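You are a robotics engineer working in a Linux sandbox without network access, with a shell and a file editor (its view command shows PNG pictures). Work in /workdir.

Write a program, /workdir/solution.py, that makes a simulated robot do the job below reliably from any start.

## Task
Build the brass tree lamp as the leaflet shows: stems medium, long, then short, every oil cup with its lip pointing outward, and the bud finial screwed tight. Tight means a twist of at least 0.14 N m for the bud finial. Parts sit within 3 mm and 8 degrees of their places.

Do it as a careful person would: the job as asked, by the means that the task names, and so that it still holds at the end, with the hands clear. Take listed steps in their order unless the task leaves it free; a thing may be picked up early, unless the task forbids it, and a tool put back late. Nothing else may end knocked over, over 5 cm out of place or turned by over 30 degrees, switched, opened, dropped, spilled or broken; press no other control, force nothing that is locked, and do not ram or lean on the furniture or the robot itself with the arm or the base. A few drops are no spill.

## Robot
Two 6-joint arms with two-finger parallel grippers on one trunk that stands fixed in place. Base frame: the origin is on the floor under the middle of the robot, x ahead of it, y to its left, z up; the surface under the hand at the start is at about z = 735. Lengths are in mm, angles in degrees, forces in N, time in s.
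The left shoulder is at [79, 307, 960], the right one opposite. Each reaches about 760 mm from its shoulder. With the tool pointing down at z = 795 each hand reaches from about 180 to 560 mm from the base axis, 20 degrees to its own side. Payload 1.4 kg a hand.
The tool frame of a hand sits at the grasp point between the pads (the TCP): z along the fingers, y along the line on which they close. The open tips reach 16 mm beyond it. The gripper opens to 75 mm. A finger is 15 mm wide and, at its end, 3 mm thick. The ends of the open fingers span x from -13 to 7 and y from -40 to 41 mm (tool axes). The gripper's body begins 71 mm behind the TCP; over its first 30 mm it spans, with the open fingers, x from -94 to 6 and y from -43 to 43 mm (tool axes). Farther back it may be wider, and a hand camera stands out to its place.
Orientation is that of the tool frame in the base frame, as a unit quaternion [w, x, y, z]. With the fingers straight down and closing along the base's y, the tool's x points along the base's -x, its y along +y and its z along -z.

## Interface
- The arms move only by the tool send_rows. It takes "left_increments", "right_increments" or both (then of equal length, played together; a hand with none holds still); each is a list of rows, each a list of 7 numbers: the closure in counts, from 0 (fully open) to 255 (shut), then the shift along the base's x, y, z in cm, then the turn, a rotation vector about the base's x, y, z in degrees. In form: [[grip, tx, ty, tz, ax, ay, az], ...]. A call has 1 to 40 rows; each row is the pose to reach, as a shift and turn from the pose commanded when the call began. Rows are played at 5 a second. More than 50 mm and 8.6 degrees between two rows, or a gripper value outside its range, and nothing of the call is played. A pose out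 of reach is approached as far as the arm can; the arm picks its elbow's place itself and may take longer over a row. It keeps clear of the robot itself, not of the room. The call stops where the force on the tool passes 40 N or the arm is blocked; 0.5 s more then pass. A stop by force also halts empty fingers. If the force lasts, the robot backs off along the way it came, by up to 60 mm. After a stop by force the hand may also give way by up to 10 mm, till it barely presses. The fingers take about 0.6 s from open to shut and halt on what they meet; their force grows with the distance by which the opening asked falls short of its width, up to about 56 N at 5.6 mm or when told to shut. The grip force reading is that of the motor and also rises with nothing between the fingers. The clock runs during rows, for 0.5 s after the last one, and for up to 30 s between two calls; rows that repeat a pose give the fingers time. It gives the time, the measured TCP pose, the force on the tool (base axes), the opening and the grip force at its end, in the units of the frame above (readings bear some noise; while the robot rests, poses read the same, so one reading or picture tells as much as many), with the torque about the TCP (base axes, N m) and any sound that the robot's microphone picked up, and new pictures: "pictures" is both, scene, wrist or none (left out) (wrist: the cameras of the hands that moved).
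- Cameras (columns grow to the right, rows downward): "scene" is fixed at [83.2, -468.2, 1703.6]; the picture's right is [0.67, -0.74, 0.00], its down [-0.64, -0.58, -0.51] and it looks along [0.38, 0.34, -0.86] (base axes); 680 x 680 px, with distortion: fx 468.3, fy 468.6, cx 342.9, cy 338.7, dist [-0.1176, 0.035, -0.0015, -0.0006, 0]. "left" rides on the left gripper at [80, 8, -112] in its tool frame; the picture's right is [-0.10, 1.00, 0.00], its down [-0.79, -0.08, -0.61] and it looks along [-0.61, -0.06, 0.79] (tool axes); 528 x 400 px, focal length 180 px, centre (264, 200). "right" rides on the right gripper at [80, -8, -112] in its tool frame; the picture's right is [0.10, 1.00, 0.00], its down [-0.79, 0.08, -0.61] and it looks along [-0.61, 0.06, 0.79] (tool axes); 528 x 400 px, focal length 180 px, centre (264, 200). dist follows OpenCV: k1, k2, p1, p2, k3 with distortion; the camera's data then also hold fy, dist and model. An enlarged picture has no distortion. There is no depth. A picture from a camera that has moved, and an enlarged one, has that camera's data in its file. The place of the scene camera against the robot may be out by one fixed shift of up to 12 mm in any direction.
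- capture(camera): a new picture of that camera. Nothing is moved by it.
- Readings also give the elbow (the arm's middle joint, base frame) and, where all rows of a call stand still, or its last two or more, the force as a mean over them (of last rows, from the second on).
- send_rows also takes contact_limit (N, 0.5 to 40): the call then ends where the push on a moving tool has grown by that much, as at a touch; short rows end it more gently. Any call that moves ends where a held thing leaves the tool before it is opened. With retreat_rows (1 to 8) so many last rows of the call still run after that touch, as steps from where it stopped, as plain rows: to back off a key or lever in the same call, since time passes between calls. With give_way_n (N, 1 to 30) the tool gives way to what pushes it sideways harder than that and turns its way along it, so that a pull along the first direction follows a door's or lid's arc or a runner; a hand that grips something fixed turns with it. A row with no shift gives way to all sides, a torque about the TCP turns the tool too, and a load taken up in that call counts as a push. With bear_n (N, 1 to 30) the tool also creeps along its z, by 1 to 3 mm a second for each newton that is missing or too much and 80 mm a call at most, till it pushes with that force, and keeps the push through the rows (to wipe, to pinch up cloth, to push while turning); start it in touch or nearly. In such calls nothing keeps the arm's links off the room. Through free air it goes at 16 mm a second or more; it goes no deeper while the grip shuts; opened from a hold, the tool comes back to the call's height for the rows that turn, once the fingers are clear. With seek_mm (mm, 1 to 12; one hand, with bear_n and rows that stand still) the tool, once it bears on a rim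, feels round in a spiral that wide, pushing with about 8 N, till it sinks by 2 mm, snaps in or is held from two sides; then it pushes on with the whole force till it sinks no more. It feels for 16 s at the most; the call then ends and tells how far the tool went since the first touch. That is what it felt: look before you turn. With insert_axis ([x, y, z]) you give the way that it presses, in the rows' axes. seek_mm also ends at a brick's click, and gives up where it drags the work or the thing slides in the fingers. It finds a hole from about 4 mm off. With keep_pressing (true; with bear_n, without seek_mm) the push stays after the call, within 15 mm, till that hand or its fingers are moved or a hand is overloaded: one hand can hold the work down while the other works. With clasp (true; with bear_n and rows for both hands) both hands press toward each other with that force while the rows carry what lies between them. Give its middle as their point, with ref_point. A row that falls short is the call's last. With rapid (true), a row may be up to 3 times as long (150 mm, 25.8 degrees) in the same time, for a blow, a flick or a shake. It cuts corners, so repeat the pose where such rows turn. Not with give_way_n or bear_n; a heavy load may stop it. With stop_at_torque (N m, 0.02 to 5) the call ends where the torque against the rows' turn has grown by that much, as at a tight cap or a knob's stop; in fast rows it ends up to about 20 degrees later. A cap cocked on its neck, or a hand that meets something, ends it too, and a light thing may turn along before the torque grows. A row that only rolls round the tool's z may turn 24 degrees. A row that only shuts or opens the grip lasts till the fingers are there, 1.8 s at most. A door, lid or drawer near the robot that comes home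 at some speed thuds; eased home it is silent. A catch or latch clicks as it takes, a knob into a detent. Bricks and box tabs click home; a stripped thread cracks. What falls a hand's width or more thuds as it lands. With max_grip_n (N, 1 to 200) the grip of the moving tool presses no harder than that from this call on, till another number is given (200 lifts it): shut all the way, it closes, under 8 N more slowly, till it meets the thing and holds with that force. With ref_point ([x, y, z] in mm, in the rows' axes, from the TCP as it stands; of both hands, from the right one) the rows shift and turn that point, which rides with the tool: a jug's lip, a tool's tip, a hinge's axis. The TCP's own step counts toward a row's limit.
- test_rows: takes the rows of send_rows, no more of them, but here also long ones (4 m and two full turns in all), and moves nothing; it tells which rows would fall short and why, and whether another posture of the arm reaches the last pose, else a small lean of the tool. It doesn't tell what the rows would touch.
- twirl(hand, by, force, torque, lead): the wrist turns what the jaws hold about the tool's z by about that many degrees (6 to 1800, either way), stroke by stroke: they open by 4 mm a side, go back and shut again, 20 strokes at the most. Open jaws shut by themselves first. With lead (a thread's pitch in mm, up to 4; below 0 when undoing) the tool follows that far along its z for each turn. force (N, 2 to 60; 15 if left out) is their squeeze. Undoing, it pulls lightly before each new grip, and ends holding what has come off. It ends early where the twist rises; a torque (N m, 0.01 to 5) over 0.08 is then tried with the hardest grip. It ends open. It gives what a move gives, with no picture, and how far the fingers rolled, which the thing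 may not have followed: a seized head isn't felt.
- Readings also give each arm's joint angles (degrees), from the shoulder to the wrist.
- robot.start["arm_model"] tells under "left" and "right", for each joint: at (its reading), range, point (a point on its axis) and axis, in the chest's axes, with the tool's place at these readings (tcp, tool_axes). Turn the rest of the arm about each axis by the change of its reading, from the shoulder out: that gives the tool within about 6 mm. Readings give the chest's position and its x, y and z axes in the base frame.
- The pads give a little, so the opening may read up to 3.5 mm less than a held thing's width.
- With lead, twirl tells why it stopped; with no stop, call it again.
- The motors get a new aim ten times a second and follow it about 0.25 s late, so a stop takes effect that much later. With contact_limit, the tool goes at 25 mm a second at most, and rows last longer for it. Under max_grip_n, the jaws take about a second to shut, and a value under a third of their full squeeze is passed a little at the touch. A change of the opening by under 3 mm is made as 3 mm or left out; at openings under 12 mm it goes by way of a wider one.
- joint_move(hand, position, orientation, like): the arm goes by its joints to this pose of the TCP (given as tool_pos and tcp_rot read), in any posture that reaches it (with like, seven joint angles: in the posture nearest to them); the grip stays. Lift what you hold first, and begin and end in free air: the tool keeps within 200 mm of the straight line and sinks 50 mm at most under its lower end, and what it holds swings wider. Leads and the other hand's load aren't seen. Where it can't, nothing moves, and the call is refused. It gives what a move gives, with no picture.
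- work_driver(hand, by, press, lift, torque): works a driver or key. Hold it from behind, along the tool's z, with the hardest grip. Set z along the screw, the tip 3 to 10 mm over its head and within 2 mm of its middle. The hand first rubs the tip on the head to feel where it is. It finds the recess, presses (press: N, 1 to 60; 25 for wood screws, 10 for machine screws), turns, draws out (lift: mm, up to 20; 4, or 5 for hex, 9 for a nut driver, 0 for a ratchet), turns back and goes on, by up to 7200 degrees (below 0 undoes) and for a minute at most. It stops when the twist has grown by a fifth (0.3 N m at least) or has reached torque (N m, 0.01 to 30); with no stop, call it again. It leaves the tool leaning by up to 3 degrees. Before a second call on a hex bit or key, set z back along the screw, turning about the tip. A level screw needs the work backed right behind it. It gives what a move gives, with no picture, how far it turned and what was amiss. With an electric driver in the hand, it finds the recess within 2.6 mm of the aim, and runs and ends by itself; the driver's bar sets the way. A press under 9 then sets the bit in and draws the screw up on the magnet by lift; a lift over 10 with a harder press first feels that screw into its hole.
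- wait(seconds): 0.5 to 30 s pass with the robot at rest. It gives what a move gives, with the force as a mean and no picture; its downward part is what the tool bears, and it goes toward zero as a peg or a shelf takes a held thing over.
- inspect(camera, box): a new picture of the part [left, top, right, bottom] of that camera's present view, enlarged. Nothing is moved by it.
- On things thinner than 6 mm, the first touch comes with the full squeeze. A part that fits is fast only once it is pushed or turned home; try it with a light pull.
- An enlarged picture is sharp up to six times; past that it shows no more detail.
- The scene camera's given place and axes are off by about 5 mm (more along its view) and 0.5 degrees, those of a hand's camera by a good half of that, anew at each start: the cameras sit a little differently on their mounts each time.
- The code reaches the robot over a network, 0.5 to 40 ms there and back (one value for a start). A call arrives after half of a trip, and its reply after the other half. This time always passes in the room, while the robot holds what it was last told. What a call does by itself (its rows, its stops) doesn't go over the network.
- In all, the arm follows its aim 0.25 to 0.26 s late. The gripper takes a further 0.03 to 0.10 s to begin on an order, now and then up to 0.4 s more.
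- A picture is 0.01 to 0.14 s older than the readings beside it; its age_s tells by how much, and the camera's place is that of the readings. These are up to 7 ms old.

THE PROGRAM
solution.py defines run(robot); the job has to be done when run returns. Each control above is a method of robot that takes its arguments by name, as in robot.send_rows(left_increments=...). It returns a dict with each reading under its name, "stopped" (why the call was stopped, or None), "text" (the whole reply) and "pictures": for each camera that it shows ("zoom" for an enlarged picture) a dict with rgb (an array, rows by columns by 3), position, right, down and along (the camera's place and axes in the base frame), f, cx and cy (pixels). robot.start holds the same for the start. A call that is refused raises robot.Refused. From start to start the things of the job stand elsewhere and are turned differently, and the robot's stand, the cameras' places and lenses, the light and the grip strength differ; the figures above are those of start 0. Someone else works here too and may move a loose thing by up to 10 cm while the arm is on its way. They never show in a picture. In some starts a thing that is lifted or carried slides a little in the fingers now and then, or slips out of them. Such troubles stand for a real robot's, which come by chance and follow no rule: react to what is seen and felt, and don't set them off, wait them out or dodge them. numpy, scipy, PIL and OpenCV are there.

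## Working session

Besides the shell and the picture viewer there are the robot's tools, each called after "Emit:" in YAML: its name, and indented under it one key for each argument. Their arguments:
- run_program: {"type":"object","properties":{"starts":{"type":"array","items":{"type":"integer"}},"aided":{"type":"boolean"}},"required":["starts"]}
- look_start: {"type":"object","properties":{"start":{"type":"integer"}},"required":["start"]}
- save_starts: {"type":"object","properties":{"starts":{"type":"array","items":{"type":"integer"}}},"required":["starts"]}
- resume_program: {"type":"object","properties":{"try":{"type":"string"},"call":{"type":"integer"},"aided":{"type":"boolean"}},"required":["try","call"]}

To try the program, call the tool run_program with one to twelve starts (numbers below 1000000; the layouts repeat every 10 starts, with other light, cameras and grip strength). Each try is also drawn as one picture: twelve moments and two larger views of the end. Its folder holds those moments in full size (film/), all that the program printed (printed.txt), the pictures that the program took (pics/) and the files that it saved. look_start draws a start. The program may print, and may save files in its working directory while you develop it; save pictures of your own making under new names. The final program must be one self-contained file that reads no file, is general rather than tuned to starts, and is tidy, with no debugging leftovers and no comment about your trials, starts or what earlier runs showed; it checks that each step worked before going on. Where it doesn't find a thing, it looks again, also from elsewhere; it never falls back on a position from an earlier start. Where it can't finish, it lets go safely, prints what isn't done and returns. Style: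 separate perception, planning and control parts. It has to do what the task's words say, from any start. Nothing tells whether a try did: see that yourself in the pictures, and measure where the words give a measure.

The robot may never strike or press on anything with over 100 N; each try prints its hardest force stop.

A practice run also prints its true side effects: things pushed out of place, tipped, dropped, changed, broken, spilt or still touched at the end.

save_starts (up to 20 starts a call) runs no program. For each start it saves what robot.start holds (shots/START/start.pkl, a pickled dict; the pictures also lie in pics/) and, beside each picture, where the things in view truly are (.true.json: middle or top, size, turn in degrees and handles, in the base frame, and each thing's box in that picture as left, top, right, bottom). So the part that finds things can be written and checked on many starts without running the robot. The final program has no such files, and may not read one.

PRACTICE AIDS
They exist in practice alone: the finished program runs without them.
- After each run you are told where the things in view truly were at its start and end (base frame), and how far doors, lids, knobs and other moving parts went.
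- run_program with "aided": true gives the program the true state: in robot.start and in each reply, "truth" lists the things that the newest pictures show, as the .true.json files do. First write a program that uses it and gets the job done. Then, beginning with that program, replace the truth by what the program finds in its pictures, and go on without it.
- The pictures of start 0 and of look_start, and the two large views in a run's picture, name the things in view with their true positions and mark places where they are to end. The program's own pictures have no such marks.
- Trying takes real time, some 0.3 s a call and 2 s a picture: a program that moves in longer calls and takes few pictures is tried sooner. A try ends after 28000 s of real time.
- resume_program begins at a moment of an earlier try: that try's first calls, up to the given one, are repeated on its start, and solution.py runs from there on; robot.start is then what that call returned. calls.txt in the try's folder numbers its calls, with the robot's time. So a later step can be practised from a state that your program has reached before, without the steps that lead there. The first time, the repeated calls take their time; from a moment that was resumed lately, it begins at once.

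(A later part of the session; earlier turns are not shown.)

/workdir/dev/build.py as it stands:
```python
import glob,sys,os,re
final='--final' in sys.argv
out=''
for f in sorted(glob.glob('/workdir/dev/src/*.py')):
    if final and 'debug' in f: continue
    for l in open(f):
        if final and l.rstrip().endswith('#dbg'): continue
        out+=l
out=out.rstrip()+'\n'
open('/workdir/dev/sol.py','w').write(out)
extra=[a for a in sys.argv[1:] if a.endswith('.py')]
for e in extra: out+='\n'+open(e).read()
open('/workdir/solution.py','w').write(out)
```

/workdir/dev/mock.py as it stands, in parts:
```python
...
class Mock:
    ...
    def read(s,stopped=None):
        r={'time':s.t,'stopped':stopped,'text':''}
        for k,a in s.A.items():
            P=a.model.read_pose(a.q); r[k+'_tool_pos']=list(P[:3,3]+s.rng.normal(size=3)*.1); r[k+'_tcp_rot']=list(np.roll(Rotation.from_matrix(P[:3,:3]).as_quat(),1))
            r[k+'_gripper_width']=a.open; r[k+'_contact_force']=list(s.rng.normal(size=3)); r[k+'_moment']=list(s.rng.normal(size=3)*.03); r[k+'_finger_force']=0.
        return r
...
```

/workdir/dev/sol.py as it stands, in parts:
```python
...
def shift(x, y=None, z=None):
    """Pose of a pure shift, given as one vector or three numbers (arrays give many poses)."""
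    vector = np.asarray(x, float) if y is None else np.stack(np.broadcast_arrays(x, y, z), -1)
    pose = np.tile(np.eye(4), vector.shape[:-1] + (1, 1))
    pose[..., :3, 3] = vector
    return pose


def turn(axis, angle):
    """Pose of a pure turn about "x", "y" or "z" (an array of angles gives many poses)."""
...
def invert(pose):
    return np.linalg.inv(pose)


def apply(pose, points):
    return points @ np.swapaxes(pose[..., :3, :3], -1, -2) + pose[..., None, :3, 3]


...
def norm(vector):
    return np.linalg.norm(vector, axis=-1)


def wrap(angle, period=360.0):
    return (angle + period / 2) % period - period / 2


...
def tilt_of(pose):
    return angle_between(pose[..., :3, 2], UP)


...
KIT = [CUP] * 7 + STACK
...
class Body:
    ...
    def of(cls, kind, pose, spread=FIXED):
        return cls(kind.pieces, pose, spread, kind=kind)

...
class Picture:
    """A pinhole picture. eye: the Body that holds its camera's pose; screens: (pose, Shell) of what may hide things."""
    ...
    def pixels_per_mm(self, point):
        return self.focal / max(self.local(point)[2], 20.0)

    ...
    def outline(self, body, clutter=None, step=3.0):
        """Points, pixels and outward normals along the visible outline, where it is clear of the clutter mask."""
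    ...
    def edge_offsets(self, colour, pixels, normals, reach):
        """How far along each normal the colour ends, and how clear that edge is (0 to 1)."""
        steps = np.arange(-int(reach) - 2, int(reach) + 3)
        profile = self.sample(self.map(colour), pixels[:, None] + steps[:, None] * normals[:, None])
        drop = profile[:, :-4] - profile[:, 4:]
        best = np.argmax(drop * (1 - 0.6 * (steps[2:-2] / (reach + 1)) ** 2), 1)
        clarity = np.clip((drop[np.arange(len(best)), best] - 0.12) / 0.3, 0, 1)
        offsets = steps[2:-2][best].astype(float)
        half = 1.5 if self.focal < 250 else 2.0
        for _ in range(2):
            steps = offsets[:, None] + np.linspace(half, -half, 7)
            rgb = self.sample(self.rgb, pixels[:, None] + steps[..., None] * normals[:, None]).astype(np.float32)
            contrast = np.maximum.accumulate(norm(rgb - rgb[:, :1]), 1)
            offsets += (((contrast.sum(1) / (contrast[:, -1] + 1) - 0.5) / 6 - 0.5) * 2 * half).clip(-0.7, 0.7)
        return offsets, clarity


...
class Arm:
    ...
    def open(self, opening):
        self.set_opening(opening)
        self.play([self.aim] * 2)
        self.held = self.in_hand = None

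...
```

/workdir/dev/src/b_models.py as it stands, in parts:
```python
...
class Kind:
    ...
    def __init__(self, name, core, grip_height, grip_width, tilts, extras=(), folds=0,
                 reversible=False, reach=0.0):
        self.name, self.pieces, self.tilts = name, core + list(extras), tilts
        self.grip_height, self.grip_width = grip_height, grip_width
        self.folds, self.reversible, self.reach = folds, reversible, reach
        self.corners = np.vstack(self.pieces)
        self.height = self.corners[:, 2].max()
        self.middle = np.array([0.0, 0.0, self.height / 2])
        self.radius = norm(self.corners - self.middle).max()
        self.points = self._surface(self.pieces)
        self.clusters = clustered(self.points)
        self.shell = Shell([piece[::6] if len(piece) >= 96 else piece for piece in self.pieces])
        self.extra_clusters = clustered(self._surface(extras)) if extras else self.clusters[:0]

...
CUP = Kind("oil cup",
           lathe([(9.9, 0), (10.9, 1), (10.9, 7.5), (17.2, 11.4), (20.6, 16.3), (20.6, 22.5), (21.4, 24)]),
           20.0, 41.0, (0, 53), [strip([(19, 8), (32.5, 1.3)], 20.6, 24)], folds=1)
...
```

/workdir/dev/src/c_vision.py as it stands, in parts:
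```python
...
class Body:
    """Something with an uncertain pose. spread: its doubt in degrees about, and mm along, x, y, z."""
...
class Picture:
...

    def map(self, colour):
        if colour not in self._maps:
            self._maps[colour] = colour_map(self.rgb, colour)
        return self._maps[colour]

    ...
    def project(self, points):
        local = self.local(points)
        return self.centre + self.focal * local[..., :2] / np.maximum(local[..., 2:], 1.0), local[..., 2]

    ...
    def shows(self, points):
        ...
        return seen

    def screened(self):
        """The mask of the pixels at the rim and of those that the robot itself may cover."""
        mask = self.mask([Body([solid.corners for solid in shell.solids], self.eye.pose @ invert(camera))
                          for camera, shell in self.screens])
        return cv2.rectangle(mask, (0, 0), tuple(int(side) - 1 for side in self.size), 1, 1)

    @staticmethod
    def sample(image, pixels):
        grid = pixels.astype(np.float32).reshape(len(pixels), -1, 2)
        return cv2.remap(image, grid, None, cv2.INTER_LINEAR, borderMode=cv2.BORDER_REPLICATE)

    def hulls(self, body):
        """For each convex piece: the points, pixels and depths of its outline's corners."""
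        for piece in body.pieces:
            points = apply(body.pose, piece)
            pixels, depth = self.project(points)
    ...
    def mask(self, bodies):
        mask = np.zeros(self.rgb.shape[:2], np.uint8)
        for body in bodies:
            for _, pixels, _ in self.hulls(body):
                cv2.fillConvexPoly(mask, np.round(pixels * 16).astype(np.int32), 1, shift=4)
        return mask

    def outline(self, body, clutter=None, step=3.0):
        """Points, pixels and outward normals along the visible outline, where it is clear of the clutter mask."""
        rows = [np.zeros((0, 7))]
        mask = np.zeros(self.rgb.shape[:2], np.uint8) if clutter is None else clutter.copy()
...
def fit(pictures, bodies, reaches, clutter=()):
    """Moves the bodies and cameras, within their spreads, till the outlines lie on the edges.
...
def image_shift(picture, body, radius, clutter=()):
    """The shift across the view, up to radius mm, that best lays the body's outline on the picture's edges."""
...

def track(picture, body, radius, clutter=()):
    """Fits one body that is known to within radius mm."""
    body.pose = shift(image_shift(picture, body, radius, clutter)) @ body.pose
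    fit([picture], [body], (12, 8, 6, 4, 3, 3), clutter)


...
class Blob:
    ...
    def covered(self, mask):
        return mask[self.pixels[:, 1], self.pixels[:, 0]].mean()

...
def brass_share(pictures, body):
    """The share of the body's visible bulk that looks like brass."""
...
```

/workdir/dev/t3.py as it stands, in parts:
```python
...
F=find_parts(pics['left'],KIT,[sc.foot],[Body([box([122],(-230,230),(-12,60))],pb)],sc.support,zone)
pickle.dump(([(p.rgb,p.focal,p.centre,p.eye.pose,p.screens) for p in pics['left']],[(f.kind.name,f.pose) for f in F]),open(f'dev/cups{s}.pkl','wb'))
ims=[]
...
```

```bash
cd /workdir; python3 - <<'E'
f='dev/src/c_vision.py'; s=open(f).read()
s=s.replace('''def track(picture, body, radius, clutter=()):
    """Fits one body that is known to within radius mm."""
    body.pose = shift(image_shift(picture, body, radius, clutter)) @ body.pose
    fit([picture], [body], (12, 8, 6, 4, 3, 3), clutter)
''','''def best_turn(pictures, body, clutter=()):
    """The turn about its own axis that best lays the lip or the arms of a part on brass."""
    angles = wrap(np.arange(0, 360 / body.kind.folds, 5.0), 360 / body.kind.folds)
    points = apply(body.pose @ turn("z", angles), body.kind.extra_clusters.reshape(-1, 3)[::3])
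    score = -np.abs(angles) / 2000
    for picture in pictures:
        pixels = picture.project(points)[0]
        seen = picture.shows(points.reshape(-1, 3)).reshape(len(angles), -1)
        core = Body(body.kind.core, body.pose)
        seen &= picture.sample(picture.mask([core, *clutter]), pixels) == 0
        score = score + ((picture.sample(picture.map("brass"), pixels) - 0.3) * seen).mean(1)
    return turn("z", angles[np.argmax(score)])


def track(picture, body, radius, clutter=(), any_turn=False):
    """Fits one body that is known to within radius mm."""
    body.pose = shift(image_shift(picture, body, radius, clutter)) @ body.pose
    if any_turn and body.kind.folds:
        body.pose = body.pose @ best_turn([picture], body, clutter)
    fit([picture], [body], (12, 8, 6, 4, 3, 3), clutter)
''')
s=s.replace('''    for body in bodies:
        fit(pictures, [body], (10, 6, 4, 3, 2), known)
        body.match *= min(1.0, brass_share(pictures, body) / 0.8) * blob.covered(blob.picture.mask([body])) ** 0.15
''','''    for body in bodies:
        views = [picture.loosened(1.2) for picture in pictures if picture.shows(body.points[::8]).any()]
        fit(views, [body], (10, 6, 4), known)
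        if body.kind is CUP:
            body.pose = body.pose @ best_turn(views, body, known)
        fit(views, [body], (4, 3, 2), known)
        body.match *= min(1.0, brass_share(views, body) / 0.8) * blob.covered(blob.picture.mask([body])) ** 0.15
''')
s=s.replace('''    def map(self, colour):''','''    def loosened(self, doubt):
        """The same picture with a camera of its own, which a fit may shift by about that much."""
        picture = copy.copy(self)
        picture.eye = Body([], self.eye.pose, (0, 0, 0) + (doubt,) * 3)
        return picture

    def map(self, colour):''')
open(f,'w').write(s)
f='dev/src/b_models.py'; s=open(f).read()
s=s.replace("self.name, self.pieces, self.tilts = name, core + list(extras), tilts","self.name, self.core, self.pieces, self.tilts = name, core, core + list(extras), tilts")
s=s.replace('''    @staticmethod
    def _surface(pieces):''','''    def equals(self, pose):
        """The poses in which the part looks the same as in this one."""
        poses = pose @ turn("z", np.arange(0, 360, 360 / self.folds if self.folds else 5.0))
        flipped = poses @ shift(self.middle) @ turn("y", 180.0) @ shift(-self.middle)
        return np.concatenate([poses, flipped]) if self.reversible else poses

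    @staticmethod
    def _surface(pieces):''')
open(f,'w').write(s)
E
python3 dev/build.py; for s in 0 4 7; do python3 dev/t1.py $s | tail -n +2 | cut -c1-120; done
```

```text
left 21.2s
   oil cup [410.09 346.6  760.9 ] tilt 0 0.76 | brass oil cup [-7.07  1.69  0.9 ] 0
   oil cup [414.38 214.15 769.41] tilt 0 0.92 | brass oil cup [1.78 1.4  9.41] 0
   oil cup [508.25 278.22 766.76] tilt 0 0.92 | brass oil cup [-2.11  4.98  6.76] 0
   oil cup [509.05 356.1  768.33] tilt 0 0.93 | brass oil cup [-4.41 -8.15  8.33] 0
   oil cup [380.13 301.15 753.47] tilt 52 0.80 | brass oil cup [-4.8  -3.55  2.47] 55
   four-armed crown [537.72 138.39 761.35] tilt 0 0.93 | four-armed crown [-2.88  0.99  2.35] 0
   oil cup [576.   271.37 767.32] tilt 0 0.87 | brass oil cup [-11.2    2.95   7.32] 0
   oil cup [586.71 350.74 764.44] tilt 0 0.84 | brass oil cup [-0.63 -5.42  4.44] 0
right 8.1s
   three-armed crown [ 426.69 -490.29  760.09] tilt 0 0.91 | three-armed crown [ -4.93 -14.45   1.09] 0
   medium stem [ 678.66 -383.87  754.1 ] tilt 0 0.97 | medium lamp stem [ 3.08 -1.28 -2.9 ] 0
   short stem [ 553.52 -477.14  760.99] tilt 0 0.92 | short lamp stem [-1.5  -0.89 -0.01] 0
   long stem [ 644.34 -526.39  743.26] tilt 91 0.89 | long lamp stem [ 4.62 -5.68 -6.74] 90
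   bud finial [ 684.04 -301.05  745.21] tilt 94 0.87 | bud finial [ 3.23 -0.35 -2.79] 90
13
left 19.3s
   oil cup [374.85 191.03 769.03] tilt 0 0.92 | brass oil cup [-2.34 -0.87  9.03] 0
   oil cup [332.97 271.73 747.66] tilt 0 0.71 | brass oil cup [-6.12  1.39  0.66] 43
   oil cup [342.31 373.32 757.69] tilt 54 0.82 | brass oil cup [-4.4   5.85 10.69] 56
   four-armed crown [446.79  62.18 761.27] tilt 0 0.96 | four-armed crown [-4.15  3.32  2.27] 0
   oil cup [478.44 279.55 766.04] tilt 0 0.92 | brass oil cup [-3.55  7.24  6.04] 0
   oil cup [475.89 357.49 767.57] tilt 0 0.89 | brass oil cup [-6.05 -5.8   7.57] 0
   oil cup [545.87 275.32 767.17] tilt 0 0.89 | brass oil cup [-13.19   5.09   7.17] 0
   oil cup [553.31 355.15 763.5 ] tilt 0 0.84 | brass oil cup [-2.66 -3.18  3.5 ] 0
right 7.3s
   three-armed crown [ 408.63 -437.65  761.45] tilt 0 0.77 | three-armed crown [-4.09 14.05  2.45] 0
   long stem [ 562.17 -469.73  777.56] tilt 0 0.93 | long lamp stem [-4.   -1.11  0.56] 0
   medium stem [ 640.44 -381.32  755.82] tilt 0 0.96 | medium lamp stem [-1.54 -0.77 -1.18] 0
   bud finial [ 627.93 -298.42  746.46] tilt 92 0.89 | bud finial [-0.92  0.29 -1.54] 90
   short stem [ 553.73 -555.1   744.45] tilt 100 0.74 | short lamp stem [-0.6  -5.36 -6.55] 90
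13
left 19.9s
   oil cup [414.9   86.78 761.68] tilt 0 0.84 | brass oil cup [5.36 0.88 1.68] 0
   oil cup [366.36 278.95 753.16] tilt 55 0.80 | brass oil cup [3.27 3.4  6.16] 56
   oil cup [429.26 356.42 764.93] tilt 0 0.86 | brass oil cup [-1.87 -5.31  4.93] 0
   oil cup [500.72 279.31 766.09] tilt 0 0.91 | brass oil cup [0.61 3.54 6.09] 0
   oil cup [500.7  357.57 767.97] tilt 0 0.91 | brass oil cup [-1.45 -9.21  7.97] 0
   bud finial [466.58  96.9  774.2 ] tilt 143 0.75 | brass oil cup [56.89 11.69 14.2 ] 0
   four-armed crown [531.44 139.92 760.85] tilt 0 0.92 | four-armed crown [-0.82 -0.43  1.85] 0
   oil cup [577.69 352.31 764.33] tilt 0 0.81 | brass oil cup [ 1.6  -7.45  4.33] 0
   oil cup [581.2  257.14 764.15] tilt 0 0.78 | brass oil cup [ 4.37 -1.56  4.15] 0
right 6.6s
   three-armed crown [ 438.   -463.18  761.42] tilt 0 0.94 | three-armed crown [ -8.23 -13.72   2.42] 0
   long stem [ 574.56 -426.66  778.54] tilt 0 0.96 | long lamp stem [-3.17 -1.39  1.54] 0
   medium stem [ 649.06 -252.04  751.93] tilt 73 0.88 | medium lamp stem [-0.   -0.79 -1.07] 75
   bud finial [ 616.77 -360.24  754.04] tilt 128 0.89 | bud finial [-4.85 -1.41  2.04] 127
   short stem [ 345.99 -340.74  746.72] tilt 85 0.85 | short lamp stem [-1.87  0.49 -4.28] 90
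13
```

```bash
cd /workdir; python3 -c "
import json
for t in json.load(open('shots/7/pics/000_scene.true.json'))['things']+json.load(open('shots/0/pics/000_scene.true.json'))['things']:
    if 'cup' in t['name'] or 'stem' in t['name'] or 'finial' in t['name'] or 'crown' in t['name']: print({k:v for k,v in t.items() if k!='box'})" | sort | cut -c1-170 | head -30
cat > dev/t4.py <<'E'
from s2 import *
import sol
K={k.name:k for k in KIT}
rows=[]
for s in (0,4,7):
    P,F=pickle.load(open(f'dev/cups{s}.pkl','rb'))
    for name,pose in F:
        if tilt_of(pose)>10 or K[name] is not CUP or pose[2,3]<742: continue
        for rgb,f,c,eye,scr in P:
            p=Picture(rgb,f,c,Body([],eye)); p.screens=scr; pose=pose.copy(); pose[2,3]=747
            b=Body.of(CUP,pose,(0,0,10,8,8,0))
            if p.shows(b.points).mean()<.95: continue
            track(p,b,8,any_turn=True); fit([p],[b],(3,2)); pts,uv,n=p.outline(b); off,w=p.edge_offsets('brass',uv,n,2); l=apply(invert(b.pose),pts); r=norm(l[:,:2]); sc=p.pixels_per_mm(b.middle)
            rows+=[(sc,rr,ll[2],o,ww,ll[0]) for rr,ll,o,ww in zip(r,l,off,w)]
R=np.array(rows); R=R[R[:,4]>.5]
for lo,hi in((0,1.05),(1.05,1.3),(1.3,1.6),(1.6,3)):
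    m=(R[:,0]>lo)&(R[:,0]<hi); print(lo,hi,[('%.2f'%np.median(R[m&k,3]),int((m&k).sum())) for k in ((R[:,2]>23.5)&(R[:,1]<21.6),(R[:,2]<23.5)&(R[:,1]<21.6),R[:,1]>22)])
E
python3 dev/t4.py
```

```text
{'name': 'brass oil cup', 'centre': [349.0, 273.0, 747.0], 'size': [54.0, 41.0, 26.0], 'yaw': -128.0, 'tilt': 56, 'foot_top_z': [712.0, 782.0]}
{'name': 'brass oil cup', 'centre': [360.0, 303.0, 751.0], 'size': [54.0, 41.0, 26.0], 'yaw': 46.0, 'tilt': 55, 'foot_top_z': [722.0, 781.0]}
{'name': 'brass oil cup', 'centre': [390.0, 212.0, 760.0], 'size': [54.0, 41.0, 26.0], 'yaw': 175.0, 'tilt': 0, 'foot_top_z': [747.0, 773.0]}
{'name': 'brass oil cup', 'centre': [391.0, 344.0, 760.0], 'size': [54.0, 41.0, 26.0], 'yaw': 2.0, 'tilt': 0, 'foot_top_z': [747.0, 773.0]}
{'name': 'brass oil cup', 'centre': [398.0, 84.0, 760.0], 'size': [54.0, 41.0, 26.0], 'yaw': -155.0, 'tilt': 0, 'foot_top_z': [747.0, 773.0]}
{'name': 'brass oil cup', 'centre': [416.0, 360.0, 760.0], 'size': [54.0, 41.0, 26.0], 'yaw': 60.0, 'tilt': 0, 'foot_top_z': [747.0, 773.0]}
{'name': 'brass oil cup', 'centre': [486.0, 275.0, 760.0], 'size': [54.0, 41.0, 26.0], 'yaw': -110.0, 'tilt': 0, 'foot_top_z': [747.0, 773.0]}
{'name': 'brass oil cup', 'centre': [486.0, 275.0, 760.0], 'size': [54.0, 41.0, 26.0], 'yaw': -110.0, 'tilt': 0, 'foot_top_z': [747.0, 773.0]}
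{'name': 'brass oil cup', 'centre': [487.0, 366.0, 760.0], 'size': [54.0, 41.0, 26.0], 'yaw': 100.0, 'tilt': 0, 'foot_top_z': [747.0, 773.0]}
{'name': 'brass oil cup', 'centre': [487.0, 366.0, 760.0], 'size': [54.0, 41.0, 26.0], 'yaw': 100.0, 'tilt': 0, 'foot_top_z': [747.0, 773.0]}
{'name': 'brass oil cup', 'centre': [561.0, 360.0, 760.0], 'size': [54.0, 41.0, 26.0], 'yaw': 110.0, 'tilt': 0, 'foot_top_z': [747.0, 773.0]}
{'name': 'brass oil cup', 'centre': [561.0, 360.0, 760.0], 'size': [54.0, 41.0, 26.0], 'yaw': 110.0, 'tilt': 0, 'foot_top_z': [747.0, 773.0]}
{'name': 'brass oil cup', 'centre': [563.0, 259.0, 760.0], 'size': [54.0, 41.0, 26.0], 'yaw': -180.0, 'tilt': 0, 'foot_top_z': [747.0, 773.0]}
{'name': 'brass oil cup', 'centre': [563.0, 272.0, 760.0], 'size': [54.0, 41.0, 26.0], 'yaw': -30.0, 'tilt': 0, 'foot_top_z': [747.0, 773.0]}
{'name': 'bud finial', 'centre': [616.0, -358.0, 752.0], 'size': [27.0, 27.0, 52.0], 'yaw': 2.0, 'tilt': 127, 'foot_top_z': [725.0, 778.0]}
{'name': 'bud finial', 'centre': [672.0, -294.0, 748.0], 'size': [27.0, 27.0, 52.0], 'yaw': -57.0, 'tilt': 90, 'foot_top_z': [735.0, 762.0]}
{'name': 'four-armed crown', 'centre': [520.0, 140.0, 759.0], 'size': [145.0, 145.0, 24.0], 'yaw': -90.0, 'tilt': 0, 'foot_top_z': [747.0, 771.0]}
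{'name': 'four-armed crown', 'centre': [520.0, 140.0, 759.0], 'size': [145.0, 145.0, 24.0], 'yaw': -90.0, 'tilt': 0, 'foot_top_z': [747.0, 771.0]}
{'name': 'long lamp stem', 'centre': [573.0, -425.0, 777.0], 'size': [32.0, 30.0, 60.0], 'yaw': -90.0, 'tilt': 0, 'foot_top_z': [747.0, 807.0]}
{'name': 'long lamp stem', 'centre': [637.0, -515.0, 750.0], 'size': [32.0, 30.0, 60.0], 'yaw': 88.0, 'tilt': 90, 'foot_top_z': [730.0, 770.0]}
{'name': 'medium lamp stem', 'centre': [642.0, -250.0, 753.0], 'size': [38.0, 36.0, 44.0], 'yaw': -125.0, 'tilt': 75, 'foot_top_z': [725.0, 782.0]}
{'name': 'medium lamp stem', 'centre': [669.0, -376.0, 757.0], 'size': [38.0, 36.0, 44.0], 'yaw': -153.0, 'tilt': 0, 'foot_top_z': [735.0, 779.0]}
{'name': 'short lamp stem', 'centre': [342.0, -344.0, 751.0], 'size': [33.0, 31.0, 28.0], 'yaw': 97.0, 'tilt': 90, 'foot_top_z': [730.0, 771.0]}
{'name': 'short lamp stem', 'centre': [551.0, -473.0, 761.0], 'size': [33.0, 31.0, 28.0], 'yaw': -163.0, 'tilt': 0, 'foot_top_z': [747.0, 775.0]}
{'name': 'three-armed crown', 'centre': [428.0, -476.0, 759.0], 'size': [129.0, 116.0, 24.0], 'yaw': -12.0, 'tilt': 0, 'foot_top_z': [747.0, 771.0]}
{'name': 'three-armed crown', 'centre': [442.0, -451.0, 759.0], 'size': [129.0, 116.0, 24.0], 'yaw': -23.0, 'tilt': 0, 'foot_top_z': [747.0, 771.0]}
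import 1.0206105709075928 [('oil cup', 276, 4), ('oil cup', 276, 4), ('oil cup', 276, 4), ('oil cup', 276, 4), ('oil cup', 276, 4), ('oil cup', 276, 4), ('oil cup', 276, 4), ('medium stem', 342, 5), ('four-armed crown', 859, 10), ('long stem', 374, 5), ('three-armed crown', 587, 8), ('short stem', 254, 5), ('bud finial', 241, 5), ('lamp foot', 2633, 6)]
0 1.05 [('0.71', 334), ('0.82', 525), ('-0.06', 119)]
1.05 1.3 [('0.54', 565), ('0.90', 613), ('0.36', 195)]
1.3 1.6 [('1.00', 297), ('0.77', 176), ('0.22', 90)]
1.6 3 [('1.40', 79), ('0.67', 28), ('0.04', 20)]
```

```bash
cd /workdir; for g in 2.2 0.6; do cp dev/sol.py /tmp/sol_bak.py; sed -i "s/normals\[:, None\]).astype(np.float32)$/normals[:, None]).astype(np.float32); rgb = 255 * (rgb \/ 255) ** $g/" dev/sol.py; python3 dev/t4.py | tail -4; python3 dev/t1.py 4 | tail -7 | cut -c1-120; cp /tmp/sol_bak.py dev/sol.py; done
```

```text
0 1.05 [('0.53', 333), ('0.88', 535), ('-0.16', 120)]
1.05 1.3 [('0.43', 570), ('0.94', 634), ('0.16', 194)]
1.3 1.6 [('0.83', 294), ('0.73', 178), ('-0.01', 90)]
1.6 3 [('1.18', 79), ('0.67', 28), ('-0.29', 20)]
right 7.0s
   three-armed crown [ 408.72 -437.72  760.89] tilt 0 0.76 | three-armed crown [-4.   13.98  1.89] 0
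   long stem [ 562.64 -469.79  777.14] tilt 0 0.93 | long lamp stem [-3.54 -1.17  0.14] 0
   medium stem [ 640.56 -381.22  755.99] tilt 0 0.95 | medium lamp stem [-1.42 -0.67 -1.01] 0
   bud finial [ 627.12 -298.39  747.67] tilt 91 0.88 | bud finial [-1.73  0.33 -0.33] 90
   short stem [ 551.96 -553.02  748.86] tilt 94 0.71 | short lamp stem [-2.34 -3.26 -2.14] 90
13
0 1.05 [('0.75', 337), ('0.76', 532), ('-0.01', 116)]
1.05 1.3 [('0.60', 567), ('0.90', 606), ('0.34', 194)]
1.3 1.6 [('1.04', 294), ('0.70', 174), ('0.26', 91)]
1.6 3 [('1.65', 79), ('0.56', 28), ('0.41', 20)]
right 7.2s
   three-armed crown [ 408.63 -437.68  761.61] tilt 0 0.77 | three-armed crown [-4.1  14.02  2.61] 0
   long stem [ 562.12 -469.73  777.55] tilt 0 0.94 | long lamp stem [-4.05 -1.11  0.55] 0
   medium stem [ 640.72 -381.43  755.52] tilt 0 0.95 | medium lamp stem [-1.26 -0.88 -1.48] 0
   bud finial [ 628.25 -298.38  746.03] tilt 91 0.90 | bud finial [-0.61  0.33 -1.97] 90
   short stem [ 553.79 -554.21  744.68] tilt 97 0.76 | short lamp stem [-0.53 -4.47 -6.32] 90
13
```

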